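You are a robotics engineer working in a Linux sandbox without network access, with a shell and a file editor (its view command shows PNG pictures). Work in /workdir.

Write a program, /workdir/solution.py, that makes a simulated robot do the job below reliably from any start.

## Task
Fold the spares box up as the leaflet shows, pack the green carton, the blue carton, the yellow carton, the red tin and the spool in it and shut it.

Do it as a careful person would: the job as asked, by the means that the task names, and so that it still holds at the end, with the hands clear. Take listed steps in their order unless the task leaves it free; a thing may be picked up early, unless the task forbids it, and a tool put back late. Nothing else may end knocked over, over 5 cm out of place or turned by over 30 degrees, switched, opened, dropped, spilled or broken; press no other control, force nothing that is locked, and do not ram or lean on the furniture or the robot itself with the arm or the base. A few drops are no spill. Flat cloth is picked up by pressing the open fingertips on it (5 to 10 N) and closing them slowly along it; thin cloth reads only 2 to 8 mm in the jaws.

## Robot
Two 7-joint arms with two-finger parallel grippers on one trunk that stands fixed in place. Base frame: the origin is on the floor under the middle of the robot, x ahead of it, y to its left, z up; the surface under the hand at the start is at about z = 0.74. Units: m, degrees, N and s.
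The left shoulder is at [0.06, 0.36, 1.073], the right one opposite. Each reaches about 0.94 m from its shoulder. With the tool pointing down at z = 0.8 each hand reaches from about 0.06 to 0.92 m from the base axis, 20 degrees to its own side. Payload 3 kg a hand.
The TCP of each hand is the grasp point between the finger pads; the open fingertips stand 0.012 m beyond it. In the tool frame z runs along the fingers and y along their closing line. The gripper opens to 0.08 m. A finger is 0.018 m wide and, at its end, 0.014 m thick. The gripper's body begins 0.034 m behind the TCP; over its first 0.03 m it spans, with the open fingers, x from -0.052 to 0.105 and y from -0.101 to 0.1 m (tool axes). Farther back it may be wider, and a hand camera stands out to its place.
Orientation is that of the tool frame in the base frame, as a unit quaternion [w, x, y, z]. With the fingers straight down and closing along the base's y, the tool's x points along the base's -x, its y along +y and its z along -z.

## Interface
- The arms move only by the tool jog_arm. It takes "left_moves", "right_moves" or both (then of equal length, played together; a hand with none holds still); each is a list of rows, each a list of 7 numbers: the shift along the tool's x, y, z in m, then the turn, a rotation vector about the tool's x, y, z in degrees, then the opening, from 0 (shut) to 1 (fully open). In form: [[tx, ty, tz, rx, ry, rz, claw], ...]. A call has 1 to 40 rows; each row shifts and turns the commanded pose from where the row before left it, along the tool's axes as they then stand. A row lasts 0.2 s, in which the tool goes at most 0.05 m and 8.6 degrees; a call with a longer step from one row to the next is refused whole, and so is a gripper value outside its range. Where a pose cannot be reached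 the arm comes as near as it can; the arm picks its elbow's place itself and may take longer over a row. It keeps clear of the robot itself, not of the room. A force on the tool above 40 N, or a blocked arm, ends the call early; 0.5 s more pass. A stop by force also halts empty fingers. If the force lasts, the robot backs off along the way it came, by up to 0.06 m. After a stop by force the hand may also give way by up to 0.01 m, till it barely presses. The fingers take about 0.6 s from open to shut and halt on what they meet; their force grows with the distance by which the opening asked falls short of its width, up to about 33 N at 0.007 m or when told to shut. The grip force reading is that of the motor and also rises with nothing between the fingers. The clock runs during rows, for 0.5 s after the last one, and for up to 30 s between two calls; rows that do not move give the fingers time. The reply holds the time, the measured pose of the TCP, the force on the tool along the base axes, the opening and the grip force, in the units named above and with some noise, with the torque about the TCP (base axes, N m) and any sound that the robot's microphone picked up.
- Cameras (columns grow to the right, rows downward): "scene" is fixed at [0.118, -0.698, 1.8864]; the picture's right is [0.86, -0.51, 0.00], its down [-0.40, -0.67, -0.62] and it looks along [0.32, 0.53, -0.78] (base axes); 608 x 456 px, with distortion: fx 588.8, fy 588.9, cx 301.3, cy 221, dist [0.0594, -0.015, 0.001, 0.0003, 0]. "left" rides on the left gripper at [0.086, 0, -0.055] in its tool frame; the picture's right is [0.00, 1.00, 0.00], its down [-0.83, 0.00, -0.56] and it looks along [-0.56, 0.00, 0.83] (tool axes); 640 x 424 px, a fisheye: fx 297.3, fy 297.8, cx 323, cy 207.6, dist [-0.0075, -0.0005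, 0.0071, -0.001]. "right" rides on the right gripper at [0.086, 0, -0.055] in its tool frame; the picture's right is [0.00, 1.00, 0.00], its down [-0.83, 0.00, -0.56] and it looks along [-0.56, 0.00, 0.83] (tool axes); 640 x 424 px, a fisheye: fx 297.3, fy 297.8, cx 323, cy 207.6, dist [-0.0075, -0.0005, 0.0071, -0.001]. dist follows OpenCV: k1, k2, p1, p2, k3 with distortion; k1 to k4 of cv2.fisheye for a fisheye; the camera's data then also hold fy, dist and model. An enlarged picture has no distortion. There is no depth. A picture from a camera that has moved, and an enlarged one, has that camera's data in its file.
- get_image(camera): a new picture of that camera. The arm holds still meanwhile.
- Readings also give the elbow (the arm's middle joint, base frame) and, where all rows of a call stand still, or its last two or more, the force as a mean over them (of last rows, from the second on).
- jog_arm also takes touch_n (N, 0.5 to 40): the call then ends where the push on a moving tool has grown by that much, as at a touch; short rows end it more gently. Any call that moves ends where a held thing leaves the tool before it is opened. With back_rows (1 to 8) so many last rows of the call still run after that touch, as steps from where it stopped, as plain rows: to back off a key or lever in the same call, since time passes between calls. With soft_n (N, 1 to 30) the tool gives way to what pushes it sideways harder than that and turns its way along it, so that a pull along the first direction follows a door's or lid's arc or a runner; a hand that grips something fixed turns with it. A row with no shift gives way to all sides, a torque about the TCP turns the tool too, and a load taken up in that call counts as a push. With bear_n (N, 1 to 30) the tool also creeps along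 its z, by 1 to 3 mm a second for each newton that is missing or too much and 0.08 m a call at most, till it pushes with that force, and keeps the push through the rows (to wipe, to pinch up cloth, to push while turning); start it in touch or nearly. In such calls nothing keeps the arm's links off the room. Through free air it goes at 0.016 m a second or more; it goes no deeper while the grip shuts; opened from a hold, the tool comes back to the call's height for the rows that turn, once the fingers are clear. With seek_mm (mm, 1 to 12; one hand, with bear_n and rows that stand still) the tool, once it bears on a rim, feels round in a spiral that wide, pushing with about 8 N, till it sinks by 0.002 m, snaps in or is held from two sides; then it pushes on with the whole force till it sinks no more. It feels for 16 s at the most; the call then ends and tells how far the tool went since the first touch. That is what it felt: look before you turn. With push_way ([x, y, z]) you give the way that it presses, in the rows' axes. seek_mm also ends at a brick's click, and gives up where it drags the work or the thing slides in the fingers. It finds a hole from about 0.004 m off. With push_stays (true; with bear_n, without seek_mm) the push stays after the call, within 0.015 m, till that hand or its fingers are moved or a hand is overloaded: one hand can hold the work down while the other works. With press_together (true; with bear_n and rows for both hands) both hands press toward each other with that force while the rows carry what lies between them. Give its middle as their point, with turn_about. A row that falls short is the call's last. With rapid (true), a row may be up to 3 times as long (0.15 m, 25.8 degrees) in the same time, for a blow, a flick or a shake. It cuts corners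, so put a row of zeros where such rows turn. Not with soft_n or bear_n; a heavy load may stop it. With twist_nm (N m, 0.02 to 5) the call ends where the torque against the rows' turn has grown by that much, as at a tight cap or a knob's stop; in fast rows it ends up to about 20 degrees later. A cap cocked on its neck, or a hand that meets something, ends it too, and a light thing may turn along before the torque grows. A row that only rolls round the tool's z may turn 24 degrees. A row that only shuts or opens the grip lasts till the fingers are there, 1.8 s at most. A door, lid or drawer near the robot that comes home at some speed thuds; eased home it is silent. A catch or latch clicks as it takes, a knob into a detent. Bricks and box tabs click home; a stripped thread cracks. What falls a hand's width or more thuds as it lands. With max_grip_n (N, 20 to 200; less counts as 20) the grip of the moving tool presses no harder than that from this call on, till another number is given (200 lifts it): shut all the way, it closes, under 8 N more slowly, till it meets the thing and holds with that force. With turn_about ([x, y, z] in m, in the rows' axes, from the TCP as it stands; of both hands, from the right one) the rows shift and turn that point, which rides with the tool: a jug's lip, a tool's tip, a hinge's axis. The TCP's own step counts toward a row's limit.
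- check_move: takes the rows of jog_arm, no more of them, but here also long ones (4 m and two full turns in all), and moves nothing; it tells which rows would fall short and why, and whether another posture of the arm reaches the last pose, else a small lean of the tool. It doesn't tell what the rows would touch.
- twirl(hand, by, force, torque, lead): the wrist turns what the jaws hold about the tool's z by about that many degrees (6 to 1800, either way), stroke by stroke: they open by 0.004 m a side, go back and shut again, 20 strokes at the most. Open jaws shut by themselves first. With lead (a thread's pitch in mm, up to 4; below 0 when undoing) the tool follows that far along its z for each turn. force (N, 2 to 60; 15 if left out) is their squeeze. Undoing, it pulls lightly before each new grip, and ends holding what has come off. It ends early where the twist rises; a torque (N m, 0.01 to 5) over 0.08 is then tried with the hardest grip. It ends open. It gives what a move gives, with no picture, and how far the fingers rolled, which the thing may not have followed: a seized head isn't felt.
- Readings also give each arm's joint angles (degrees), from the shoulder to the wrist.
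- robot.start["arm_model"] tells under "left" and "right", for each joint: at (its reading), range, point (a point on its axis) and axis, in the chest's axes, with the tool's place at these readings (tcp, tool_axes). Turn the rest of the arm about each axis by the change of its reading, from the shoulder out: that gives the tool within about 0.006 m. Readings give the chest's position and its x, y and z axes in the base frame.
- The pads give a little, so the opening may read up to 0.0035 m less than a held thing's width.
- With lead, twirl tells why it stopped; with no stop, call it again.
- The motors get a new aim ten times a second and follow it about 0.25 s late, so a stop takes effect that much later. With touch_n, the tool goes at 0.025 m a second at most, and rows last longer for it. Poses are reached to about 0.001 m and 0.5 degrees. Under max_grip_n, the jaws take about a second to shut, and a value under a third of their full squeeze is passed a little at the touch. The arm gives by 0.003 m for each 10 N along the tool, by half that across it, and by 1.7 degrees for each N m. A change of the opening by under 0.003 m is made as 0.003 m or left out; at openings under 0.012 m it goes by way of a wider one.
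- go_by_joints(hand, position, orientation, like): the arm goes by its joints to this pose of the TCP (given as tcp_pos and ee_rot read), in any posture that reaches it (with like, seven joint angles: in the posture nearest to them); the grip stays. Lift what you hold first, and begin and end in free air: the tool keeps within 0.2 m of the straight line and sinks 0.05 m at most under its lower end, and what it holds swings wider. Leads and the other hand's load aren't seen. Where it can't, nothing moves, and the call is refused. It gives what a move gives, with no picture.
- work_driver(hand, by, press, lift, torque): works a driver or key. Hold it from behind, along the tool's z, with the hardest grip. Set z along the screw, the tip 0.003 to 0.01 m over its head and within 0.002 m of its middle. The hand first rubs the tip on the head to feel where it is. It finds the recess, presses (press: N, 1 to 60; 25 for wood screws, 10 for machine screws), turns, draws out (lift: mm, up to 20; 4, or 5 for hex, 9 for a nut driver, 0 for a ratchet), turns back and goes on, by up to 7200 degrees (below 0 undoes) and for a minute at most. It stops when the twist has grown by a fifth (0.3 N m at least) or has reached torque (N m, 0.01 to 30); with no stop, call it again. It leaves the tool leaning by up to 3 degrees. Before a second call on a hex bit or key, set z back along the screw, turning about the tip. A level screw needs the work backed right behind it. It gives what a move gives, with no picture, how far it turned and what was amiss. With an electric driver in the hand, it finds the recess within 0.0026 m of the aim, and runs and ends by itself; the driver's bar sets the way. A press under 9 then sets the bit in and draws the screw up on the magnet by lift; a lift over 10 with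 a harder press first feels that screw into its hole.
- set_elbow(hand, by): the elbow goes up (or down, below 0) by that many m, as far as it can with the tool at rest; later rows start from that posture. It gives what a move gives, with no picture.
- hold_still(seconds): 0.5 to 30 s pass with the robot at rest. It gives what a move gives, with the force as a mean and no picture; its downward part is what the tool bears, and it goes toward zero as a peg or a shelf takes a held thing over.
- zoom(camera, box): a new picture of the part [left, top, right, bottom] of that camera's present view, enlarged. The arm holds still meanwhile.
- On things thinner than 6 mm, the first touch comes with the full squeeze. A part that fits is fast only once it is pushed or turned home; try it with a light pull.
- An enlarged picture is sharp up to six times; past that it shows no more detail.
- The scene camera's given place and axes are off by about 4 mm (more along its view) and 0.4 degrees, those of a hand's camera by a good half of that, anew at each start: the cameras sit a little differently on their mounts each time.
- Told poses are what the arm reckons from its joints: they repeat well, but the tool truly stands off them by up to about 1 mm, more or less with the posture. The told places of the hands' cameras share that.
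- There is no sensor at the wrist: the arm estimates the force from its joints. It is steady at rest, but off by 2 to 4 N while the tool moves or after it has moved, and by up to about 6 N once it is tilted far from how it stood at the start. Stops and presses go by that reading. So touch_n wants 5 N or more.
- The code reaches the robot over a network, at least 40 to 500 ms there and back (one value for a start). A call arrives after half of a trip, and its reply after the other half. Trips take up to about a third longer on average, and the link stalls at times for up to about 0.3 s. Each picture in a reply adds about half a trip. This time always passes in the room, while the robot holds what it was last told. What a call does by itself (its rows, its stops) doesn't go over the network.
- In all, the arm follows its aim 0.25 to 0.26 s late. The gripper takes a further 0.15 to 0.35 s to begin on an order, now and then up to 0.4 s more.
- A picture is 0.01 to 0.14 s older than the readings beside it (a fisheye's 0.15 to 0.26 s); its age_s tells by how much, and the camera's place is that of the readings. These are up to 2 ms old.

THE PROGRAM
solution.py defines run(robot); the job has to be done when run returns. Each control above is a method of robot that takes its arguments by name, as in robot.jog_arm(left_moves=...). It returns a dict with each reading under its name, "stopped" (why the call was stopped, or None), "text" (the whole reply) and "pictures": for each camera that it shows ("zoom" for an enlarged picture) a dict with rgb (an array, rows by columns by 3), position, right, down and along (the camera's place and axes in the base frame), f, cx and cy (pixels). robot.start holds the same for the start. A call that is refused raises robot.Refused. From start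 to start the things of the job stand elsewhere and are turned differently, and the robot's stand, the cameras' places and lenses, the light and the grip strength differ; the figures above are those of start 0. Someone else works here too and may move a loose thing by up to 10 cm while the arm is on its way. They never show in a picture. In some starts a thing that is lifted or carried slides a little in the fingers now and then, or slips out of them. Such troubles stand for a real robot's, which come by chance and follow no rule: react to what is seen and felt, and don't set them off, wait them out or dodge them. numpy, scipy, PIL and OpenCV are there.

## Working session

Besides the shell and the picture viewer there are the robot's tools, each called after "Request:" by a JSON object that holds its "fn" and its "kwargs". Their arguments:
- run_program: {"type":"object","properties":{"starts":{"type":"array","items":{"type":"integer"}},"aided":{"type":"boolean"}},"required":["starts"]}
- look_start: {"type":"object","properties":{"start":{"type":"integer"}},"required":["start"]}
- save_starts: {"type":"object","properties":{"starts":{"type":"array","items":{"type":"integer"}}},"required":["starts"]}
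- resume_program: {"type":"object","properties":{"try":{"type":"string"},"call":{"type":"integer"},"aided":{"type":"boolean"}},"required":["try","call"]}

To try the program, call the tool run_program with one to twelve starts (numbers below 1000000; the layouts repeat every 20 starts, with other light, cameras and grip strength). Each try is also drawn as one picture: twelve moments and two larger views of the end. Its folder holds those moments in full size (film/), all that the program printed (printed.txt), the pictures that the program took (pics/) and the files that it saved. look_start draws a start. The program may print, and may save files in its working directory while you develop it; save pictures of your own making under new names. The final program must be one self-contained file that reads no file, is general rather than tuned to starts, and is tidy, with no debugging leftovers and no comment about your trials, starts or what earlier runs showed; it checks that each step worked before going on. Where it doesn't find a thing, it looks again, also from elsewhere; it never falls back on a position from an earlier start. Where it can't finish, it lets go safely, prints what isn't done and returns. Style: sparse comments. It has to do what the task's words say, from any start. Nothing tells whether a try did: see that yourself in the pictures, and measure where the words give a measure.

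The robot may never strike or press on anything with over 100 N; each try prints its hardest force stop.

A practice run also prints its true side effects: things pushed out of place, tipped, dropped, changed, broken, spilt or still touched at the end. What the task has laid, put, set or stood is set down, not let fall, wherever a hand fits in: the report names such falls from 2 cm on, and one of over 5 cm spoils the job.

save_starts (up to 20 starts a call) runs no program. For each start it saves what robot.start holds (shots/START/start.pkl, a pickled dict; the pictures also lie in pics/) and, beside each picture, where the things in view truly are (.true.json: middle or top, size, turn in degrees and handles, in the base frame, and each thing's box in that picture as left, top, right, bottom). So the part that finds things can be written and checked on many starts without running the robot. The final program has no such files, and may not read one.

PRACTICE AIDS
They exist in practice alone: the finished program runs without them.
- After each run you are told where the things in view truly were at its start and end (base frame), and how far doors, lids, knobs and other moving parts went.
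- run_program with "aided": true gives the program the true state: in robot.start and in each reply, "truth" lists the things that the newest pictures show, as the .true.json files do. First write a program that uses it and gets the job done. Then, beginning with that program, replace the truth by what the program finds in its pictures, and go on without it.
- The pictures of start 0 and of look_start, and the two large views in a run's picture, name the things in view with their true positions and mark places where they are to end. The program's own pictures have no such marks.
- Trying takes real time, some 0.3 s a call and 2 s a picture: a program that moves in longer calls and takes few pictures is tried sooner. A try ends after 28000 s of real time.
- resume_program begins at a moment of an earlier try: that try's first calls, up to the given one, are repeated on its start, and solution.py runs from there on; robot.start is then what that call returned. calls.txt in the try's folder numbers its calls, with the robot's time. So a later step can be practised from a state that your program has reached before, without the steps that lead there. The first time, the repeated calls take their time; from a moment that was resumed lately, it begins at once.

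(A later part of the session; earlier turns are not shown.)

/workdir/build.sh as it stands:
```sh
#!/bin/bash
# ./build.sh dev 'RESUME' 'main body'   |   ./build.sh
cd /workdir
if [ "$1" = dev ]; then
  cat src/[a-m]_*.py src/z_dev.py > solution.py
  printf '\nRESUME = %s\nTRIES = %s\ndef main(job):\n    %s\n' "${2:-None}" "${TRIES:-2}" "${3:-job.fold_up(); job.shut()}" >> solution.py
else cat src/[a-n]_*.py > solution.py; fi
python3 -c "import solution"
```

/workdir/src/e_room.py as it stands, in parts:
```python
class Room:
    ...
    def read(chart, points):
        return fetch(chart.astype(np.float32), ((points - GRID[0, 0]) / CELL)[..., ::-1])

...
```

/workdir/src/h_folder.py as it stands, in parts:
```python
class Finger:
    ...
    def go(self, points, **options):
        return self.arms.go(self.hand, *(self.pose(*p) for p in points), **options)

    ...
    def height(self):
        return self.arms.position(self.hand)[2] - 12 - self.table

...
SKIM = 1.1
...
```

```bash
cd /workdir && cat src/h_folder.py
```

```text
class Finger:
    """A hand working at one panel, led by its fingertips' inner corner: (outward, height, lean)."""

    def __init__(self, arms, box, hand, heading, aside=0, gap=OPEN):
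        self.arms, self.box, self.hand, self.heading, self.gap = arms, box, hand, heading, gap
        self.origin, self.out = vec(0, aside, 1), vec(*unit(heading), 0)

    def pose(self, x, z, lean=0):
        return self.box.pose(self.origin + x * self.out + (0, 0, z), self.heading, lean, self.gap, -9)

    def go(self, points, **options):
        return self.arms.go(self.hand, *(self.pose(*p) for p in points), **options)

    def push(self):
        return self.arms.force(self.hand) @ self.box.axes @ self.out

    def height(self):
        return self.arms.position(self.hand)[2] - 12 - self.table

    def feel_table(self, x):
        for _ in range(3):
            self.go([(x, 4.5)])
            if self.go([(x, -5)], step=0.8, touch_n=4):
                height = self.arms.position(self.hand)[2] - 12
                if abs(height - 1) < 2.5:
                    self.origin[2] = self.table = height
                    return self.arms.press(*self.arms.pressing)  # a hard touch takes the other hand's push off
        raise Trouble('the table was not felt where it should be')

    def preload(self, edge, force):
        """Skims the table up to a flat panel's cut edge and presses on it; tells how far in the finger is aimed."""
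        self.go([(edge + 4, 2.5)], step=3, wait=1)
        self.go([(edge + 2, SKIM + 0.5)], step=1, wait=2)
        idle, depth = self.push(), 4
        self.origin[2] -= np.clip(self.height() - SKIM - 0.5, -0.3, 1)
        while True:
            self.go([(edge + 1, SKIM), (edge - depth, SKIM)][depth > 4:], step=1, wait=2)
            missing = force - (self.push() - idle)
            if missing < 1.5 or depth > 10:
                return depth
            depth += min(3, missing / 1.6)

    def turn_up(self, hinge, length, start, end, leaning=((45, 110), (0, 20)), dwell=0):
        """Folds a panel from `start` to `end`; a flat one is first lifted by friction on its edge."""
        edge, depth = hinge + length, 4
        if start < 6:
            self.feel_table(edge + 9)
            depth = self.preload(edge, 14)
            self.go([(hinge - depth + length * (cos(a) - a / 400), SKIM + length * sin(a)) for a in (8, 16, 24, 32)])
            self.go([(edge + 7, 0.4 * length), (edge + 7, 4)])
            depth = min(self.preload(edge, 7), 9)

        def arc(angle):
            lean = np.interp(angle, *leaning)
            if angle < 90 - lean:
                point = length * unit(angle) + 1.5 * unit(angle - 90) - np.interp(angle, (10, 80), (6, 9)) * unit(90 - lean)
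            else:
                point = (length - np.interp(angle, (120, 170), (9, 6))) * unit(angle) + 1.5 * unit(angle - 90)
            return hinge + point[0] - np.interp(angle, (30, 80), (depth, 1)), max(1.5 + point[1], 2.2), lean

        first = max(18 if length < 60 else 9, start - 10)
        if start >= 6:
            self.go([(edge + 9, arc(first)[1])])
        self.go([arc(a) for a in (*np.arange(first, end, 9), end)], step=8 if length < 60 else 12, wait=5 * dwell)
        self.go([arc(a) for a in np.arange(end - 15, 0.45 * end - 15, -18)], step=15)
        self.go([(edge + 9, length + 30, 10)])

    def flatten(self, hinge, length, start, end):
        """Presses a raised panel over onto its neighbour, so that it will stay upright."""
        def arc(angle):
            x, z = (length - 7) * unit(angle) + 1.5 * unit(angle - 90)
            return hinge + x, 1.5 + z, np.interp(angle, (120, 165), (15, 0))

        x, z, lean = arc(start - 10)
        self.go([(x + 12, length + 20, lean), (x + 12, z, lean)])
        self.go([arc(a) for a in (*np.arange(start - 10, end, 15), end)], step=8, wait=1)
        self.go([arc(a) for a in (160, 140, 120, 100, 80, 65)] + [(hinge + 20, length + 30, 15)], step=12)


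SKIM = 1.1
SLIP = (1.1, 1.1, 1.2)


class Folder:
    """The hand work on the box; `box` and `folds` are kept up to date by looking."""

    def hand(self, role):
        return HANDS[::self.box.mirror][role]

    def finger(self, role, *args):
        return Finger(self.arms, self.box, self.hand(role), *args)

    def hold(self, role, point, heading, lean, force, gap=OPEN, other=None):
        """Pins the box with the fingertips, while the other hand goes to watch and sees that it is still there."""
        arms, hand = self.arms, self.hand(role)

        def above(height):
            return self.box.pose(vec(*point) + (0, 0, height), heading, lean, gap, 9)

        arms.fly({hand: above(75), **({} if other is None else {self.hand(1 - role): other})})
        if arms.go(hand, above(4), touch_n=12):
            raise Trouble('the holding hand met something early')
        arms.go(hand, above(-1), step=0.8)
        arms.press(hand, force)
        if arms.force(hand)[2] < force - 7:
            raise Trouble('the holding hand found no support')
        if other is not None:
            self.confirm(self.hand(1 - role))

    def let_go(self, role):
        self.arms.release(self.hand(role), 20)
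        self.arms.go(self.hand(role), self.arms.shifted(self.hand(role), 55))

    def slide(self, goal):
        """Slides the box over the table: by its front wall once that stands, else under both hands' fingertips."""
        arms, start = self.arms, self.box
        walled = self.folds['inner'] > 60

        def at(share, height, gap=30):
            box = Frame(start.place + share * (goal.place - start.place) * (1 if walled else SLIP), start.mirror)
            if walled:
                return {self.hand(FRONT): box.pose((0, -65.5, 28 + height), 0, 0, gap)}
            return {self.hand(FRONT): box.pose((0, -135 if self.folds['front'] < 5 else -15, CARD + height), -90),
                    self.hand(LID): box.pose((0, 200, CARD + height), 90)}

        def lead(*waypoints, **options):
            return arms.follow({hand: [poses[hand] for poses in waypoints] for hand in waypoints[0]}, **options)

        if walled:
            self.park(self.hand(LID))
        arms.fly(at(0, 75))
        if lead(at(0, 30), at(0, 4), touch_n=12):
            raise Trouble('a hand met something early')
        height, gap = (4, 6) if walled else (-5.5, OPEN)
        lead(at(0, height, gap), step=0.8, wait=4)
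        self.box = goal
        lead(*(at(share, height, gap) for share in np.linspace(0.1, 1, 10)), step=6 if walled else 2.5, turn=2)
        lead(at(1, 6), step=4, wait=4)
        lead(at(1, 75))

    def raise_side(self, name):
        role = FRONT if name == 'near side' else LID
        watch = self.finger(role, 180 * role).pose(125, 150)
        self.hold(1 - role, (-50 * cos(180 * role), 0, CARD), 180 - 180 * role, 20, 26, other=watch)
        finger = self.finger(role, 180 * role)
        finger.go([(142, 50)])
        finger.turn_up(SIDE_X, 41.8, self.folds[name], 157, dwell=4)
        self.let_go(1 - role)

    def turn_ear(self, name):
        """Swings an ear in with one finger and pinches it back against its side."""
        sx, sy = (1 if 'near' in name else -1), (1 if 'back' in name else -1)
        role, arms, gap = (LID if sy > 0 else FRONT), self.arms, 44
        hand = self.hand(role)
        self.hold(1 - role, (0, -sy * 145, CARD), -sy * 90, 10, 22, other=self.box.pose((sx * 30, sy * 110, 170), sy * 90, 0, gap))

        def at(x, y, angle, lean, z=8, gap=gap):
            return self.box.pose((sx * x, sy * y, z), bearing(unit(angle) * (sx, sy)), lean, gap, -9)

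        def swing(angle, off=0, z=8):
            radius, ahead = (33.25 - gap / 2, 1.5 + off) if angle <= 90 else (33.25, 1.5)
            x, y = (SIDE_X, EAR_Y) + radius * unit(angle + 90) + ahead * unit(angle)
            return at(x + gap / 2 * (angle > 90), y, min(angle, 90), 14 - max(angle - 90, 0) / 8, z)

        arms.fly({hand: swing(0, 30, 75)})
        arms.go(hand, swing(0, 30), swing(0, 12))
        arms.go(hand, *map(swing, (*range(0, 91, 10), 100, 115, 130)), at(SIDE_X, 30, 90, 8), step=10)
        arms.go(hand, at(87, 30, 90, 8, gap=21), wait=2)
        arms.go(hand, at(SIDE_X, 30, 90, 8), wait=2)
        arms.go(hand, *map(swing, (130, 110, 90)), swing(90, 12), swing(90, 12, 75), step=15)
        arms.go(hand, at(98, 0, 90, 0, 75), at(98, 0, 90, 0, 30))
        arms.go(hand, at(70, 0, 90, 0, 30), step=6, wait=5)
        arms.go(hand, at(90, 0, 90, 0, 30), at(90, 0, 90, 0, 75), step=10)
        self.let_go(1 - role)

    def raise_front(self):
        self.hold(LID, (0, 15, CARD), 90, 8, 26, other=self.finger(FRONT, -90).pose(165, 150))
        finger = self.finger(FRONT, -90)
        finger.go([(171, 100)])
        finger.turn_up(WALL_Y, 93.2, self.folds['front'], 90, ((20, 70), (0, 25)))
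        self.let_go(LID)

    def roll_front(self):
        """Rolls the wall top and the inner wall over the ears, and draws the tabs to their slots."""
        arms, hand, gap = self.arms, self.hand(FRONT), 44
        self.hold(LID, (0, 180, CARD), 90, 15, 22, other=self.box.pose((0, -150, 170), -90, 0, gap))

        def at(y, z):
            return self.box.pose((0, y - gap / 2, z), 0, 0, gap)

        def roll(front, inner, radius=36):
            def out(angle):
                return unit(180 - angle)
            top = min(max(inner - front - 12, 0.7 * (inner - front)), 90)
            point = (-WALL_Y, 1.5) + 43 * out(front) + 7 * out(front + top) + 1.5 * out(inner - 90)
            if inner < 109:
                return at(*point + 40 * out(inner) - (40.5 - radius) * out(109) - (13.5, 0))
            if inner <= 180:
                return at(*point + radius * out(inner) - (13.5, 0))
            return at(*point + np.interp(inner, (180, 230), (radius - 13.5, 28)) * out(inner))

        arms.fly({hand: at(-172, 130)})
        over = [at(-80, 80), at(-68, 76), at(-59, 68), at(-55, 59), at(-54, 48), at(-54, 44)]
        first = max(self.folds['front'] - 8, 14)
        arms.go(hand, at(-172, 93 * sin(first) + 2))
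        arms.go(hand, *(roll(a, a + 14, 33) for a in np.linspace(first, 77, 6)), *over[:3], step=12)
        arms.go(hand, *over[3:], step=6)
        arms.go(hand, *over[-2::-1], at(-135, 76), step=12)
        arms.go(hand, *(roll(*a) for a in ((47, 86), (55, 100), (62, 114), (69, 128), (76, 141), (80, 160),
                                           (82, 180), (83, 195), (84, 210), (85, 225))), step=6)
        self.let_go(LID)
        self.pinch_front()

    def pinch_front(self):
        """Squeezes the inner wall upright and draws it down, so that the tabs meet their slots."""
        arms, hand = self.arms, self.hand(FRONT)
        for gap, z in ((35, 22), (22, 22), (32, 14), (30, 9), (16, 9), (0, 10), (0, 1), (30, 8)):
            arms.go(hand, self.box.pose((0, -65.5, z), 0, 0, gap), step=5 if gap else 1.5, wait=2)
        arms.go(hand, arms.shifted(hand, 80))

    def seat_front(self):
        """Presses the wall top down, which drives the tabs home."""
        arms, hand = self.arms, self.hand(FRONT)
        arms.fly({hand: self.box.pose((0, -65, 90), -90), self.hand(LID): self.box.pose((0, 170, 200), 90)})
        if arms.go(hand, self.box.pose((0, -65, 53), -90), touch_n=12):
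            raise Trouble('the front wall stands too high')
        arms.go(hand, self.box.pose((0, -65, 36), -90), step=0.8, wait=2)
        self.let_go(FRONT)
        if arms.clicks < 2:
            arms.fly({hand: self.box.pose((0, -65.5, 70), 0, 0, 35)})
            self.pinch_front()

    def wing_finger(self, name, hold_x):
        role = FRONT if name == 'near wing' else LID
        watch = self.finger(role, 180 * role, 188, 28).pose(125, 150)
        self.hold(1 - role, (-hold_x * cos(180 * role), 188, CARD), 180 - 180 * role, 20, 26, 28, watch)
        return role, self.finger(role, 180 * role, 188, 28)

    def raise_wing(self, name):
        role, finger = self.wing_finger(name, 50)
        finger.go([(130, 45)])
        finger.turn_up(WING_X, 34.3, self.folds[name], 126)
        self.let_go(1 - role)

    def crease_wing(self, name):
        other = 'near wing' if name == 'far wing' else 'far wing'
        role, finger = self.wing_finger(name, 82 if self.folds[other] < 10 else 66)
        finger.flatten(WING_X, 34.3, self.folds[name], 170)
        self.let_go(1 - role)

    def raise_flap(self):
        """Folds the flap only part way: sprung against the front wall it keeps the lid shut."""
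        self.hold(FRONT, (0, 150, CARD), -90, 20, 26, other=self.finger(LID, 90).pose(280, 150))
        finger = self.finger(LID, 90)
        finger.go([(283, 45)])
        finger.turn_up(FLAP_Y, 34, self.folds['flap'], 117, ((45, 110), (0, 25)))
        self.let_go(FRONT)

    def raise_lid(self):
        self.hold(FRONT, (0, -35, CARD), -90, 18, 24, other=self.finger(LID, 90).pose(280, 190))
        finger, flap = self.finger(LID, 90), self.folds['flap']
        if self.folds['back'] + self.folds['lid'] < 5:
            finger.go([(285, 45, 15), (285, 10, 15)])
            finger.go([(*(WALL_Y, 1.5) + 43 * unit(a) + 128 * unit(a + b) + 10 * unit(a + b + c) + 1.5 * unit(a + b + c - 90), 15)
                       for a, b, c in ((0, 0, flap - 10), (0, 0, flap + 10), (4, 3, flap + 17), (10, 6, flap + 20),
                                       (18, 9, flap + 23), (26, 11, flap + 23))], step=15)
            finger.go([(240, 80, 18), (265, 45, 22)])
        else:
            finger.go([(280, 45, 22)])
        finger.go([(265, 10, 22)], wait=2)
        finger.go([(*(WALL_Y, 1.5) + (171 - np.interp(a, (10, 40, 90), (3, 9, 16))) * unit(a)
                    + np.interp(a, (6, 20, 68), (8, 12, 2)) * unit(a - 90), 22)
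                   for a in (6, 10, 14, 18, 22, 26, 32, 38, 44, 50, 58, 66, 74, 82, 90, 96, 102)], step=20)
        finger.go([(100, 160, 22), (160, 135, 22), (220, 105, 22), (265, 105, 22), (265, 190, 10)], step=25)
        self.let_go(FRONT)

    def lid_point(self, back, lid):
        """Where a finger pushes the lid from behind."""
        radius = np.interp(back + lid, (50, 94, 108, 150), (122, 112, 104, 62))
        clear = 1.5 + np.interp(back + lid, (20, 68), (12, 0))
        return (*(WALL_Y, 0.5) + 43 * unit(back) + radius * unit(back + lid) + clear * unit(back + lid - 90), 22)

    def shut_lid(self):
        """Swings the lid over, guides the flap behind the front wall and presses the lid home."""
        arms, at = self.arms, self.lid_point
        pusher, guide = self.finger(LID, 90), self.finger(FRONT, -90)
        self.hold(FRONT, (0, -66, 46), -90, 45, 24, other=pusher.pose(250, 200))
        back, lid = self.folds['back'], self.folds['lid']
        x, z, lean = at(back, lid)
        pusher, guide = self.finger(LID, 90), self.finger(FRONT, -90)
        pusher.go([(x + 45, 190, lean), (x + 45, z - 8, lean), (x + 12, z - 8, lean)])
        totals = np.linspace(back + lid - 6, 135, 9)
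        backs = np.minimum(back + 0.85 * (totals - back - lid), 89)
        pusher.go(map(at, backs, totals - backs), step=15)
        arms.release(guide.hand, 20)
        guide.go([(100, 65, 45), (120, 110, 20)])
        pusher.go([at(89, 56), at(89, 66)], step=8)
        self.confirm(guide.hand)
        pusher, guide = self.finger(LID, 90), self.finger(FRONT, -90)
        guide.go([(105, 68, 8), (92, 68, 8)])
        guide.go([(70, 57, 8), (57.5, 49, 8)], step=4, wait=1)
        arms.go(pusher.hand, arms.shifted(pusher.hand, -22), step=3, wait=1)
        guide.go([(63, 49, 8)], step=0.7)
        guide.go([(90, 54, 8), (170, 120, 8)])
        arms.go(pusher.hand, arms.shifted(pusher.hand, -6), step=3, wait=1)
        arms.go(pusher.hand, arms.shifted(pusher.hand, 20), step=3)
        arms.go(pusher.hand, arms.shifted(pusher.hand, 100))
```

```bash
cd /workdir && cat src/d_fit.py src/e_room.py src/f_things.py
```

```text
def dot(a, b):
    return np.sum(a * b, -1)


class Trace:
    """The box's marks as one view should show them, and how well the picture answers beside each."""

    def __init__(self, view, frame, folds, reach, panels=NAMES):
        frames, eye = panel_frames(folds), frame.local(view.eye)
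        chosen = np.isin(MARKS[0], [NAMES.index(name) for name in panels])
        panel, kind, flat, out = (m[chosen] for m in MARKS)
        R, t = (np.array(part)[panel] for part in zip(*frames.values()))
        middle, out, up = dot(R, flat[:, None]) + t, dot(R, out[:, None]), R[:, :, 2]
        ray = (eye - middle) / np.linalg.norm(eye - middle, axis=1, keepdims=True)
        face = np.sign(dot(ray, up))
        scale = view.picture['f'] / np.linalg.norm(eye - middle, axis=1)
        along = np.cross(up, out)
        slant = np.linalg.norm(np.cross(ray, along), axis=1) + 1e-6
        cut_width = CARD * dot(ray, out) / slant * scale
        dark = (kind != CUT) | (cut_width > 0.8)
        width = np.where(kind == CUT, cut_width, 5 * abs(dot(ray, up)) / slant * scale)
        lift = np.where((kind == CUT) & (cut_width > 0), 0, face * CARD / 2)
        flat = flat + lifted(np.zeros((len(flat), 2)), lift)
        points = middle + lift[:, None] * up
        pixels = view.project(frame.world(points))
        angle = np.array([abs(folds.get(name, 0)) for name in NAMES])[panel]
        keep = view.sees(pixels) & ~hidden(points, eye, frames) & (slant > 0.3)
        keep &= (kind == CUT) | (face > 0) & (width > 1.2) & (angle < 8)
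        self.view, self.panel, self.flat, self.kind = view, panel[keep], flat[keep], kind[keep]
        self.pixels, self.dark = pixels[keep], dark[keep]
        run = view.project(frame.world(points[keep] + along[keep])) - self.pixels
        normal = run[:, ::-1] * (1, -1) / np.linalg.norm(run, axis=1, keepdims=True)
        outward = view.project(frame.world(points[keep] + out[keep])) - self.pixels
        self.normal = normal * np.sign(dot(normal, outward))[:, None]
        self.answers = self.measure(run, np.clip(width[keep], 0, 7), reach)

    def measure(self, run, width, reach):
        offsets = np.arange(-reach, reach + 1.)

        def profile(aside):
            centre = self.pixels[:, None] + (offsets + np.reshape(aside, (-1, 1)))[..., None] * self.normal[:, None]
            return sum(fetch(self.view.tones, centre + s * run[:, None]) for s in (-2.4, -0.8, 0.8, 2.4)) / 4

        gap = np.where(self.dark, width / 2 + 1.6, 1.4)
        inner, outer = profile(-gap), profile(gap)
        middle = (profile(-width / 6) + profile(width / 6))[..., 0] / 2
        light, warmth, _ = np.moveaxis(inner - outer, -1, 0)
        ridge = (inner + outer)[..., 0] / 2 - middle - 0.35 * abs(light)
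        ridge /= np.where(self.kind == CREASE, 0.04, 0.1)[:, None]
        step = np.hypot(np.maximum(warmth, 0) / 0.07, light / 0.16) - 0.25
        answer = np.where(self.dark[:, None], ridge, step)
        return answer / (1 + abs(answer))

    def shift(self, frame, folds, mount=None):
        """How far each mark moves across its line if box or camera stand otherwise."""
        R, t = (np.array(part)[self.panel] for part in zip(*panel_frames(folds).values()))
        points = frame.world(dot(R, self.flat[:, None]) + t)
        return dot(self.view.project(points, mount) - self.pixels, self.normal)


def best_fit(slopes, answers, spread, windows=(3, 2, 2, 1.5), so_far=0):
    """The change of the unknowns that lays the marks on the nearest strong answers."""
    offsets = np.arange(answers.shape[1]) - answers.shape[1] // 2
    rows, change, prior = np.arange(len(answers)), np.zeros(slopes.shape[1]), 1 / np.square(spread)
    for window in windows:
        apart = offsets - (slopes @ change)[:, None]
        peak = np.clip(np.argmax(answers - 0.25 * (apart / window) ** 2, 1), 1, len(offsets) - 2)
        a, b, c = (answers[rows, peak + i] for i in (-1, 0, 1))
        found = offsets[peak] + np.clip((a - c) / (2 * np.minimum(a - 2 * b + c, -1e-3)), -1, 1)
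        for _ in range(3):
            weight = np.maximum(b, 0) ** 2 / (1 + ((found - slopes @ change) / (0.4 * window)) ** 2)
            change = np.linalg.solve(slopes.T * weight @ slopes + np.diag(prior), slopes.T * weight @ found - prior * so_far)
    return change


def place_slopes(trace, frame, folds):
    return np.stack([trace.shift(Frame(frame.place + d, frame.mirror), folds) for d in np.eye(3)], 1)


def search_place(views, frame, folds, span=9, turn=3, panels=NAMES):
    """The best place on a grid round the given one."""
    reach = 18
    grid = np.mgrid[-span:span + 1:1.5, -span:span + 1:1.5, -turn:turn + 0.1:0.5].reshape(3, -1)
    total = 0
    for view in views:
        trace = Trace(view, frame, folds, reach, panels)
        answers = np.pad(ndimage.maximum_filter1d(trace.answers, 2) + trace.answers, ((0, 0), (1, 1)))
        index = np.clip(np.round(place_slopes(trace, frame, folds) @ grid).astype(int) + reach + 1, 0, 2 * reach + 2)
        total = total + np.take_along_axis(answers, index, 1).sum(0)
    return Frame(frame.place + grid[:, np.argmax(total)], frame.mirror)


def refine_place(views, frame, folds, panels=NAMES):
    for _ in range(2):
        traces = [Trace(view, frame, folds, 6, panels) for view in views]
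        slopes = np.concatenate([place_slopes(t, frame, folds) for t in traces])
        frame = Frame(frame.place + best_fit(slopes, np.concatenate([t.answers for t in traces]), (5, 5, 2)), frame.mirror)
    return frame


def agreement(views, frame, folds, panels=NAMES):
    """The mean answer of the pictures at the marks."""
    answers = np.concatenate([Trace(view, frame, folds, 1, panels).answers for view in views])
    return np.sum(answers[:, 1]) / (len(answers) + 5)


def calibrate(views, frame, mounts):
    """Fits both cameras' mounts, with the blank's place, to views of the flat blank."""
    spread = vec(20, 20, 10, *([0.25] * 3 + [2.5] * 3) * 2)
    for windows in ((5, 4, 3), (3, 2, 2), (2, 1.5, 1.5)):
        slopes, answers = [], []
        for view in views:
            trace, first = Trace(view, frame, {}, 9), 3 + 6 * HANDS.index(view.hand)
            block = np.zeros((len(trace.pixels), 15))
            block[:, :3] = place_slopes(trace, frame, {})
            block[:, first:first + 6] = np.stack([trace.shift(frame, {}, view.mount + d) for d in np.eye(6)], 1)
            slopes.append(block)
            answers.append(trace.answers)
        so_far = np.concatenate([np.zeros(3), *mounts.values()])
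        change = best_fit(np.concatenate(slopes), np.concatenate(answers), spread, windows, so_far)
        frame = Frame(frame.place + change[:3], frame.mirror)
        for hand, part in zip(HANDS, change[3:].reshape(2, 6)):
            mounts[hand] += part
    return frame


CELL = 4.
GRID = np.stack(np.meshgrid(np.arange(140, 1000, CELL), np.arange(-760, 760, CELL), indexing='ij'), -1)


def from_above(view, z=0):
    """The view's tones laid out on the table's grid, and which cells it sees."""
    pixels = view.project(lifted(GRID, z))
    steep = np.linalg.norm(GRID - view.eye[:2], axis=-1) < 2.2 * view.eye[2]
    return fetch(view.tones, pixels), view.sees(pixels) & steep


def table_tones(tones, seen):
    """The bare table's light, warmth and greenness, as the commonest ones in the middle of the view."""
    cells = tones[seen & (abs(GRID[..., 0] - 600) < 180) & (abs(GRID[..., 1]) < 550)]
    cells = cells[cells[:, 1] > np.percentile(cells[:, 1], 80) - 0.3]
    return np.median(cells[cells[:, 1] < np.median(cells[:, 1]) + 0.02], 0)


def box_shadow(frame, folds, eye):
    """The cells of the table that the box covers as seen from the eye, round the box's own place."""
    half = 95
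    mask = np.zeros((2 * half + 1, 2 * half + 1), np.uint8)
    for (R, t), (*_, outline) in zip(panel_frames(folds).values(), PANELS.values()):
        p = frame.world(lifted(outline, CARD / 2) @ R.T + t)
        p = eye + (p - eye) * (eye[2] / np.maximum(eye[2] - p[:, 2:], 40))
        cv2.fillPoly(mask, [np.round(((p - frame.origin)[:, 1::-1] / CELL + half) * 8).astype(np.int32)], 1, shift=3)
    ring = cv2.dilate(mask, np.ones((9, 9))) - mask
    rim = mask - cv2.erode(mask, np.ones((9, 9)))
    return (mask / mask.sum() + rim / rim.sum()) / 2 - ring / ring.sum()


def likely_places(views, frame, folds, yaws, within, count=4):
    """Places where the box's outline holds warmer colour than what lies round it, best first."""
    warm = []
    for view in views:
        tones, seen = from_above(view)
        warm.append((np.clip(tones[..., 1] - table_tones(tones, seen)[1], 0, 0.14) - 0.05) * seen)
    near = np.linalg.norm(GRID - frame.place[:2], axis=-1) < within
    found = []
    for yaw in yaws:
        turned = Frame((*frame.place[:2], yaw), frame.mirror)
        score = sum(cv2.filter2D(w, -1, box_shadow(turned, folds, v.eye), borderType=cv2.BORDER_CONSTANT)
                    for v, w in zip(views, warm))
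        cell = np.unravel_index(np.argmax(np.where(near, score, -1)), near.shape)
        found.append((score[cell], (*GRID[cell], yaw)))
    places = []
    for _, place in sorted(found, reverse=True):
        if all(abs(wrap(place[2] - p[2])) > 5 for p in places):
            places.append(place)
    return [Frame(place, frame.mirror) for place in places[:count]]


class Room:
    """Where the table's near edge runs, and how much room there is round trays and taller things."""

    def __init__(self, views, things):
        busy, seen, rise = 0, 0, 0
        for view in views:
            tones, sees = from_above(view)
            light, warmth, green = np.moveaxis(tones - table_tones(tones, sees), -1, 0)
            wood = (light > -0.9) & (abs(warmth - 0.06) < 0.23) & (abs(green) < 0.09)
            busy, seen = busy + (sees & ~wood), seen + sees
            rise = rise + (np.roll(light, -1, 0) - np.roll(light, 1, 0)) * np.roll(sees, 1, 0) * np.roll(sees, -1, 0)
        ys = np.arange(-400, 400, 8.)
        lines = [(x, slope) for x in np.arange(160, 600, 2.) for slope in np.linspace(-0.1, 0.1, 21)]
        self.edge = max(lines, key=lambda line: np.mean(np.minimum(self.read(rise, np.stack([line[0] + line[1] * ys, ys], -1)), 1)))
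        taken = (2 * busy > seen) & (self.support(GRID) > 6)
        taken = ndimage.binary_fill_holes(ndimage.binary_opening(taken, np.ones((2, 2))))
        labels = ndimage.label(taken)[0]
        trays = [labels[tuple(np.round((place[:2] - GRID[0, 0]) / CELL).astype(int))] for place in things]
        self.low, self.tall = self.distances(taken), self.distances(taken & ~np.isin(labels, trays))

    @staticmethod
    def distances(mask):
        if not mask.any():
            return np.full(mask.shape, 500.)
        return (ndimage.distance_transform_edt(~mask) - ndimage.distance_transform_edt(mask) - 0.5 + mask) * CELL

    @staticmethod
    def read(chart, points):
        return fetch(chart.astype(np.float32), ((points - GRID[0, 0]) / CELL)[..., ::-1])

    def support(self, points):
        return points[..., 0] - self.edge[0] - self.edge[1] * points[..., 1]

    def clearance(self, points):
        """Room to spare at these points; tall things lean away, and low ones are passed over."""
        height = points[..., 2]
        over_low = self.read(self.low, points[..., :2]) + 100 * (height > 38)
        return np.minimum(over_low, self.read(self.tall, points[..., :2]) + 0.3 * height)


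WHITE = (0.35, -0.26, 0.)
THINGS = {
    'red tin': ((44, 44, 22), (-0.55, 0.7, -0.6)),
    'spool': ((42, 42, 24), WHITE),
    'blue carton': ((48, 36, 26), (-0.25, -0.95, -0.05)),
    'yellow carton': ((40, 32, 24), (0.05, 0.65, 0.26)),
    'green carton': ((75, 28, 26), (-0.3, -0.4, 0.26))}


def is_round(name):
    return 'carton' not in name


def likeness(tones, colour):
    """How much each cell shows this colour; tones and colour are counted from the table's."""
    off = tones - np.float32(colour)
    width = 0.2 if colour == WHITE else 0.33
    return np.exp(np.minimum(off[..., 0], 0.2) - (off[..., 1] / width) ** 2 - (off[..., 2] / 0.14) ** 2)


def stencils(name, size, yaw, cell):
    """Soft masks of a thing's top: a disc and its surroundings, or a label and its border."""
    half = int((np.hypot(*size[:2]) / 2 + 2) / cell)
    points = np.moveaxis(np.mgrid[-half:half + 1, -half:half + 1], 0, -1) * cell
    x, y = abs(points @ unit(yaw)), abs(points @ unit(yaw + 90))
    if is_round(name):
        inner = np.hypot(x, y) - size[0] / 2
        outer = inner - 7
    else:
        inner = np.maximum(x - 0.43 * size[0], y - 0.32 * size[1])
        outer = np.maximum(x - size[0] / 2, y - size[1] / 2)
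    inner, outer = (np.clip(0.5 - d / cell, 0, 1) for d in (inner, outer))
    return (inner / inner.sum() - (outer - inner) / (outer - inner).sum()).astype(np.float32)


def scan(view, name, size, grid, yaws, table):
    """The best (score, x, y, yaw) for a thing's top on a grid of points."""
    cell = grid[1, 0, 0] - grid[0, 0, 0]
    pixels = view.project(lifted(grid, size[2] + 3.5))
    tones = fetch(view.tones, pixels) - table
    seen = view.sees(pixels) & (np.linalg.norm(grid - view.eye[:2], axis=-1) < 1.7 * view.eye[2])
    seen = ndimage.minimum_filter(seen, int(0.8 * size[1] / cell))
    colour, white = likeness(tones, THINGS[name][1]), likeness(tones, WHITE)
    best = (0, 0, 0, 0)
    for yaw in [0] if is_round(name) else yaws:
        stencil = stencils(name, size, yaw, cell)
        score = cv2.filter2D(colour, -1, stencil)
        if not is_round(name):
            score = 1.4 * np.sqrt(np.maximum(-score, 0) * np.maximum(cv2.filter2D(white, -1, stencil), 0))
        at = np.unravel_index(np.argmax(score * seen), seen.shape)
        best = max(best, (score[at] * seen[at], *grid[at], yaw))
    return best


def square(centre, half, cell):
    return np.moveaxis(np.mgrid[-half:half + cell:cell, -half:half + cell:cell], 0, -1) + centre[:2]


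def spot(view, name, grid, table):
    """Score, place and size as it lies of the thing that looks most like this one."""
    size = THINGS[name][0]
    score, *place = scan(view, name, size, grid, np.arange(0, 180, 12), table)
    if score > 0:
        score, *place = scan(view, name, size, square(place, size[0] / 2 + 24, 0.6), place[2] + np.arange(-9, 9.1, 1.5), table)
    return score, vec(*place), size
```

```bash
cd /workdir && cat src/g_plan.py src/i_job.py src/z_dev.py; cat tmp/dv.py tmp/tr.sh; ls runs | tail -20
```

```text
FRONT, LID = 0, 1
# For each stage the yaws that keep the arms apart, and its outermost poses: hand, fingertip, heading, lean.
STAGES = {
    'sides': ((142, 166), [(FRONT, (152, 0, 0), 0, 0), (LID, (-152, 0, 0), 180, 0), (LID, (-108, 0, 35), 180, 20),
                           (LID, (-50, 0, 3), 180, 20), (FRONT, (50, 0, 3), 0, 20)]),
    'ears': ((142, 190), [(FRONT, (132, -77, 8), 0, 14), (FRONT, (-132, -77, 8), 180, 14), (LID, (0, 145, 3), 90, 10),
                          (LID, (132, 77, 8), 0, 14), (LID, (-132, 77, 8), 180, 14), (FRONT, (0, -135, 3), -90, 10)]),
    'front': ((142, 190), [(FRONT, (0, -181, 0), -90, 0), (LID, (0, 180, 3), 90, 15)]),
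    'wings': ((142, 160), [(FRONT, (139, 188, 0), 0, 0), (LID, (-139, 188, 0), 180, 0), (LID, (-112, 188, 25), 180, 20),
                           (FRONT, (80, 188, 3), 0, 20)]),
    'lid': ((146, 164), [(LID, (0, 292, 0), 90, 0), (LID, (0, 274, 10), 90, 22), (FRONT, (0, -60, 52), -90, 45),
                         (LID, (-44, -30, 15), 90, 0), (LID, (44, -30, 15), 90, 0), (FRONT, (-45, 35, 15), -90, 0)])}
HAND_HULL = np.array([(x, s * y, z) for s in (1, -1) for x, y, z in
                      ((9, 54, 12), (-9, 54, 12), (9, 25, 12), (9, 65, -21), (20, 103, -34), (95, 16, -48), (112, 16, -66))], float)


def stretch(hand, tcp, way):
    """The distance from shoulder to wrist with the fingers pointing that way; the arm spans 720."""
    arm = tcp - 207 * way - SHOULDER[hand]
    across = arm - dot(arm, way)[..., None] * way
    return np.linalg.norm(arm - 88 * across / np.linalg.norm(across, axis=-1, keepdims=True), axis=-1)


def placed(points, places, mirror):
    """Points in the box's axes, for each of many places of the box."""
    x, y, z = np.moveaxis(points * vec(mirror, 1, 1), -1, 0)
    px, py, yaw = places.T[:, :, None]
    c, s = cos(yaw), sin(yaw)
    return np.stack([px + c * x - s * y, py + s * x + c * y, z + 0 * px], -1)


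def box_rim(folds):
    panel, kind, flat, _ = MARKS
    R, t = (np.array(part)[panel] for part in zip(*panel_frames(folds).values()))
    return (dot(R, flat[:, None]) + t)[kind == CUT][::2]


def strain(room, stage, places, mirror, folds, spare=0):
    """How badly each place suits a stage; 0 where everything has room, support and reach."""
    def short(margin):
        return np.maximum(spare - margin, 0) ** 2

    (low, high), poses = STAGES[stage]
    yaw = (places[:, 2] if mirror > 0 else 180 - places[:, 2]) % 360
    total = short(3 * np.minimum(yaw - low, high - yaw))
    total += short(room.clearance(placed(box_rim(folds), places, mirror)).min(1) - 4)
    for role, point, heading, lean in poses:
        tcp, R = hand_pose(vec(*point), heading, lean)[:3], attitude(heading, lean)
        points = placed(np.vstack([tcp, tcp + R[:, 2], tcp + HAND_HULL @ R.T]), places, mirror)
        total += short(room.clearance(points[:, 2:]).min(1) - 4)
        total += short(708 - stretch(HANDS[::mirror][role], points[:, 0], points[:, 1] - points[:, 0]))
        if point[2] <= CARD:
            total += short(room.support(points[:, 0]) - (25 if point[2] else 0))
    return total


def better_place(room, stages, box, folds):
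    """A place for the first of the stages, mindful of the others, that the box can slide to in a line."""
    here = box.place[None]
    now = strain(room, stages[0], here, box.mirror, folds)[0]
    if now < 10:
        return None
    x, y, yaw = np.mgrid[80:300:7., -150:151:7., 143:190:3.].reshape(3, -1)
    places = np.stack([room.edge[0] + x, here[0, 1] + y, yaw if box.mirror > 0 else 180 - yaw], 1)
    steps = places - here
    steps[:, 2] = wrap(steps[:, 2])
    need = strain(room, stages[0], places, box.mirror, folds)
    keep = np.argsort(need)[:4000]
    places, steps, need = places[keep], steps[keep], need[keep]
    cost = need + 0.03 * np.linalg.norm(steps * (1, 1, 3), axis=1) + 0.03 * strain(room, stages[0], places, box.mirror, folds, 20)
    for stage in stages[1:]:
        cost += np.minimum(0.2 * strain(room, stage, places, box.mirror, folds, 6), 20)
    rim = box_rim(folds)
    least = min(room.clearance(placed(rim, here, box.mirror)).min(), 4) - 1
    for share in np.linspace(0.1, 0.9, 9):
        cost += 20 * np.maximum(least - room.clearance(placed(rim, here + share * steps, box.mirror)).min(1), 0) ** 2
    best = np.argmin(cost)
    return Frame(here[0] + steps[best], box.mirror) if need[best] < 0.6 * now else None


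EARS = ('near front ear', 'far front ear', 'near back ear', 'far back ear')
TABLE = np.stack(np.meshgrid(np.arange(240, 950, 2.5), np.arange(-720, 720, 2.5), indexing='ij'), -1)


class Job(Folder):
    def __init__(self, robot):
        self.robot, self.arms = robot, Arms(robot)
        self.mounts = {hand: np.zeros(6) for hand in HANDS}
        self.folds = dict.fromkeys(NAMES[1:], 0.)
        self.box = self.room = None
        self.table, self.things = {}, {}

    def snap(self, hand):
        return View(hand, self.robot.get_image(camera=hand)['pictures'][hand], self.mounts[hand])

    def views_from(self, poses):
        self.arms.fly(poses, wait=2)
        return [self.snap(hand) for hand in poses]

    def overview(self, x, y, z, turn=0):
        return self.views_from({hand: vec(x, s * y, z, 180 - s * turn, 0, OPEN) for hand, s in zip(HANDS, (1, -1))})

    def park(self, hand):
        self.arms.fly({hand: vec(430, SHOULDER[hand][1], 270, self.arms.pose[hand][3], 0, OPEN)})

    def watch(self, heading, y=10, z=200):
        """Both hands look at the box, facing each other."""
        return self.views_from({self.hand(role): self.box.pose((*(0, y) + 125 * unit(h), z), h)
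                                for role, h in ((FRONT, heading), (LID, heading + 180))})

    def survey(self):
        views = self.overview(540, 260, 340, 10) + self.overview(370, 190, 380)
        self.table = {view.hand: table_tones(*from_above(view)) for view in views[2:]}
        for name in THINGS:
            self.things[name] = max((spot(v, name, TABLE, self.table[v.hand]) for v in views), key=lambda s: s[0])[1:]
        self.room = Room(views, [place for place, _ in self.things.values()])
        boxes = likely_places(views[2:], Frame((560, 0, 0), 1), {}, np.arange(0, 360, 4), 330)
        boxes = [refine_place(views, search_place(views[2:], box, {}), {}) for box in boxes]
        box = max(boxes, key=lambda box: agreement(views, box, {}))
        self.box = Frame(box.place, 1 if cos(box.place[2]) < 0 else -1)
        views += self.watch(-90)
        self.box = calibrate(views, self.box, self.mounts)

    def make_room(self, *stages):
        for _ in range(3):
            goal = better_place(self.room, stages, self.box, self.folds)
            if goal is None:
                return
            self.slide(goal)
            self.look(-90)

    def step(self, what, stance, done, act, tries=4):
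        """Looks, acts and looks again until the step is seen to be done."""
        for attempt in range(tries + 1):
            try:
                self.look(*stance)
                if done():
                    return
                if attempt < tries:
                    act()
            except Trouble as trouble:
                print(f'{what}: {trouble}')
                self.withdraw()
        raise Trouble(f'could not {what}')

    def withdraw(self):
        for hand in HANDS:
            with suppress(Trouble):
                self.arms.release(hand, 25)
                self.arms.go(hand, self.arms.shifted(hand, 60) + (0, SHOULDER[hand][1] / 12, 0, 0, 0, 0))

    def fold_up(self):
        folds = self.folds
        self.make_room('sides', 'ears', 'front')
        for name in ('near side', 'far side'):
            self.step(f'raise the {name}', (0,), lambda: folds[name] > 68, lambda: self.raise_side(name))
        self.make_room('ears', 'front')
        for name in EARS:
            self.step(f'turn in the {name}', (-90,), lambda: folds[name] > 72, lambda: self.turn_ear(name))
        self.make_room('front')
        self.step('raise the front wall', (-90,), lambda: folds['front'] > 22, self.raise_front)
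        self.step('roll the front wall', (-90,), lambda: folds['front'] > 80 and folds['top'] + folds['inner'] > 165, self.roll_front)
        self.step('seat the front wall', (-90,), lambda: self.arms.clicks >= 2, self.seat_front)
        self.make_room('wings', 'lid')
        for name in ('far wing', 'near wing'):
            self.step(f'raise the {name}', (0, 160), lambda: folds[name] > 40, lambda: self.raise_wing(name))
            self.step(f'crease the {name}', (0, 160), lambda: folds[name] > 81, lambda: self.crease_wing(name))
        self.make_room('lid')
        self.step('fold the flap', (-90, 120), lambda: folds['flap'] > 42, self.raise_flap)
        self.step('raise the lid', (-90, 90, 240), lambda: folds['back'] > 20, self.raise_lid)

    def shut(self):
        self.step('shut the lid', (-90, 70, 240), lambda: self.folds['lid'] > 85, self.shut_lid, 2)


import pickle, sys, os, copy
TRUE = {'front': 'front wall', 'top': 'wall top', 'inner': 'inner wall', 'back': 'back wall', 'lid': 'lid', 'flap': 'lid flap'}
def true_name(n, m):
    if n in TRUE: return 'spares box ' + TRUE[n]
    side, part = n.split(' ', 1)
    return 'spares box ' + ('right ' if (side == 'near') == (m > 0) else 'left ') + ('lid wing' if part == 'wing' else part)
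def abbr(n): return ''.join(w[0] for w in n.split()) if ' ' in n else n[:3]

class Spy:
    def __init__(self, robot):
        self.robot, self.start, self.calls, self.T, self.job = robot, robot.start, RESUME[1] if RESUME else 0, {}, None
        self.Refused = robot.Refused
        self.log = open('trace.txt', 'w'); self.last = {}; self.eat(robot.start)
    def eat(self, r):
        self.T.update({t['name']: t for t in r.get('truth', [])}); self.r = r
    def truth(self):
        b = self.T['spares box']; m = self.job.box.mirror
        return Frame((b['centre'][0] * 1000, b['centre'][1] * 1000, b['yaw']), m), {n: self.T.get(true_name(n, m), {}).get('now', self.job.folds[n]) for n in NAMES[1:]}
    def __getattr__(self, name):
        def call(**kw):
            r = getattr(self.robot, name)(**kw); self.calls += 1; self.eat(r)
            f, who = sys._getframe(1), []
            while f and len(who) < 2:
                if f.f_code.co_name not in ('jog', 'follow', 'go', 'snap', '<listcomp>', 'views_from', 'grip', '<lambda>'): who.append(f'{f.f_code.co_name}:{f.f_lineno}')
                f = f.f_back
            s = f"{self.calls} t{r.get('t', 0):.0f} {name[:3]} {'<'.join(who)}"; box = self.job and self.job.box
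            if box and name == 'jog_arm':
                for h in HANDS:
                    if h + '_moves' in kw:
                        p = np.array(r[h + '_tcp_pos']) * 1000 + BASE; F = np.array(r.get(h + '_mean force', r[h + '_contact_force']))
                        s += f" {h[0]}{np.round(box.local(p), 1).tolist()} e{np.round((p - self.job.arms.aim[h][0]) @ box.axes, 1).tolist()} F{np.round(F @ box.axes).astype(int).tolist()} g{r[h + '_finger_gap'] * 1000:.0f}"
                if self.T:
                    tb, tf = self.truth()
                    s += ' |' + ''.join(f' {abbr(n)}={a:.0f}' for n, a in tf.items() if abs(a - self.last.get(n, 0)) > 1.5)
                    self.last.update({n: a for n, a in tf.items() if abs(a - self.last.get(n, 0)) > 1.5})
                    d = box.local(tb.origin); s += f" box[{d[0]:.0f},{d[1]:.0f},{wrap(tb.place[2] - box.place[2]):.0f}]" + (f" tilt{self.T['spares box']['tilt']}" if self.T['spares box']['tilt'] else '')
            if r.get('stopped'): s += ' STOP ' + str(r['stopped'])[:150]
            for l in r['text'].split('\n'):
                if 'reach' in l or 'sound' in l.lower() or 'click' in l or 'thud' in l: s += ' // ' + l[:200]
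            print(s.replace(', ', ','), file=self.log, flush=True)
            return r
        return call

class Dev(Job):
    looks = []
    def record(self, tag, views):
        a = self.arms; tb, tf = self.robot.truth() if self.robot.T and self.box else (None, None)
        self.looks.append(dict(tag=tag, call=self.robot.calls, pics=[(v.hand, v.picture) for v in views], mounts=copy.deepcopy(self.mounts),
                               hands={h: (a.position(h), a.rotation(h), a.gap(h)) for h in HANDS}, table=self.table,
                               place=tb and tb.place, folds=tf, mirror=self.box and self.box.mirror, was=(self.box and self.box.place, dict(self.folds)),
                               T={k: v for k, v in self.robot.T.items() if 'now' not in v}))
    def look(self, *stance):
        views = self.watch(*stance); self.record(('look', stance), views)
        self.box, folds = self.robot.truth(); self.folds.update(folds); self.mark()
    def confirm(self, hand):
        self.arms.go(hand, self.arms.pose[hand], wait=1)
        self.record(('confirm',), [self.snap(hand)])
        self.box = self.robot.truth()[0]
    def mark(self):
        self.states[self.robot.calls] = copy.deepcopy({k: v for k, v in self.__dict__.items() if k not in ('robot', 'arms', 'states', 'room', 'box')} | {'place': self.box.place, 'mirror': self.box.mirror, 'arms_': (self.arms.aim, self.arms.pose, self.arms.clicks)})
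    def step(self, what, stance, done, act, tries=4):
        def act2():
            c = self.robot.calls; act()
            if self.robot.T: print(c, what, '->', ' '.join(f'{abbr(n)}={a:.0f}' for n, a in self.robot.truth()[1].items() if abs(a - self.folds[n]) > 2))
        Job.step(self, what, stance, done, act2, min(tries, TRIES))
    def slide(self, goal):
        c = self.robot.calls; p = self.box.place; Job.slide(self, goal)
        if self.robot.T: print(c, 'slide', p.round().tolist(), goal.place.round().tolist(), self.robot.truth()[0].place.round().tolist())

def run(robot):
    spy = Spy(robot); job = spy.job = Dev(spy); job.states = {}
    try:
        if RESUME:
            S = pickle.load(open(f'/workdir/runs/{RESUME[0]}/looks.pkl', 'rb')); st = S['states'][RESUME[1]]
            job.room = Room.__new__(Room); job.room.__dict__.update(S['room'])
            job.box = Frame(st.pop('place'), st.pop('mirror')); job.arms.aim, job.arms.pose, job.arms.clicks = (*st.pop('arms_'), 0)[:3]; job.__dict__.update(st)
        else:
            job.survey()
        main(job)
    except Trouble as t:
        print('GAVE UP', t)
    finally:
        pickle.dump(dict(looks=job.looks, states=job.states, room=job.room and job.room.__dict__), open('looks.pkl', 'wb'))
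import sys, pickle, glob, os, time
sys.path.insert(0,'/workdir')
def load(*names):
    src=''.join(open(f'/workdir/src/{n}.py').read() for n in names)
    open('/workdir/tmp/_m.py','w').write(src)
    g={}; exec(compile(src,'/workdir/tmp/_m.py','exec'),g); return g
def surveys():
    for f in sorted(glob.glob('/workdir/runs/0[45][09]_start*/data.pkl')):
        D=[d for d in pickle.load(open(f,'rb')) if d['tag']!='z1']
        T={t['name']:t for d in D for t in d['truth']}
        yield f.split('/')[-2][9:], D, T
def looks(run):
    f=glob.glob(f'/workdir/runs/{run}*/looks.pkl')[0]
    return pickle.load(open(f,'rb'))['looks']
def overlay(g,view,frame,folds,scale=1,col=(0,255,0)):
    import cv2, numpy as np
    im=cv2.resize(view.picture['rgb'],None,fx=scale,fy=scale,interpolation=cv2.INTER_CUBIC)
    if frame is None: return im
    fr=g['panel_frames'](folds); eye=frame.local(view.eye)
    for (R,t),(*_,o) in zip(fr.values(),g['PANELS'].values()):
        for a,b in zip(o,np.roll(o,-1,0)):
            n=max(2,int(np.linalg.norm(b-a)/6)); p=g['lifted'](np.linspace(a,b,n),1.5)@R.T+t
            px=view.project(frame.world(p))[~g['hidden'](p,eye,fr)]
            for q in (px+0.5)*scale-0.5: cv2.circle(im,tuple(int(v) for v in np.round(q)),0 if scale<2 else 1,col,-1)
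    return im
def sheet(ims,cols,name):
    import cv2, numpy as np
    ims=list(ims)
    while len(ims)%cols: ims.append(ims[0]*0)
    cv2.imwrite('/workdir/tmp/'+name,np.vstack([np.hstack(ims[i:i+cols]) for i in range(0,len(ims),cols)])[...,::-1])
#!/bin/bash
# tr.sh run from to
awk -v a=$2 -v b=$3 '$1>=a && $1<=b' /workdir/runs/$1*/trace.txt | grep -v ' get ' | sed 's/ jog / /; s/<[a-z_0-9]*:[0-9]*//; s/ t[0-9]* / /; s/; the commanded pose.*//; s/(the readings.*//; s/the force on the tool //' | cut -c1-${4:-210}
050_start36
050_start37
050_start39
051_start28
052_start57
053_start57
054_start57
055_start57
056_start57
057_start57
058_start57
059_start41
059_start42
059_start43
059_start44
060_start43
061_start43
062_start42
062_start44
062_start45
```

```bash
cd /workdir && python3 - <<'E'
p='src/h_folder.py'; s=open(p).read()
s=s.replace("self.go([(edge + 1, SKIM), (edge - depth, SKIM)][depth > 4:], step=1, wait=2)","self.go([(edge - depth, SKIM)], step=1, wait=2)")
s=s.replace("""        self.origin[2] -= np.clip(self.height() - SKIM - 0.5, -0.3, 1)
""","""        self.origin[2] -= np.clip(self.height() - SKIM - 0.5, -0.3, 1)
        self.go([(edge + 1.5, SKIM)], step=1)
""")
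open(p,'w').write(s)
E
./build.sh dev None; cat runs/062_start42/printed.txt | head -20
```

```text
9 slide [486.0, 152.0, 174.0] [440.0, 156.0, 149.0] [440.0, 158.0, 146.0]
Traceback (most recent call last):
  File "solution.py", line 1187, in run
    main(job)
    ~~~~^^^^^
  File "solution.py", line 1196, in main
    job.fold_up(); job.shut()
    ~~~~~~~~~~~^^
  File "solution.py", line 1089, in fold_up
    self.step(f'raise the {name}', (0,), lambda: folds[name] > 68, lambda: self.raise_side(name))
    ~~~~~~~~~^^^^^^^^^^^^^^^^^^^^^^^^^^^^^^^^^^^^^^^^^^^^^^^^^^^^^^^^^^^^^^^^^^^^^^^^^^^^^^^^^^^^
  File "solution.py", line 1173, in step
    Job.step(self, what, stance, done, act2, min(tries, TRIES))
    ~~~~~~~~^^^^^^^^^^^^^^^^^^^^^^^^^^^^^^^^^^^^^^^^^^^^^^^^^^^
  File "solution.py", line 1073, in step
    act()
```

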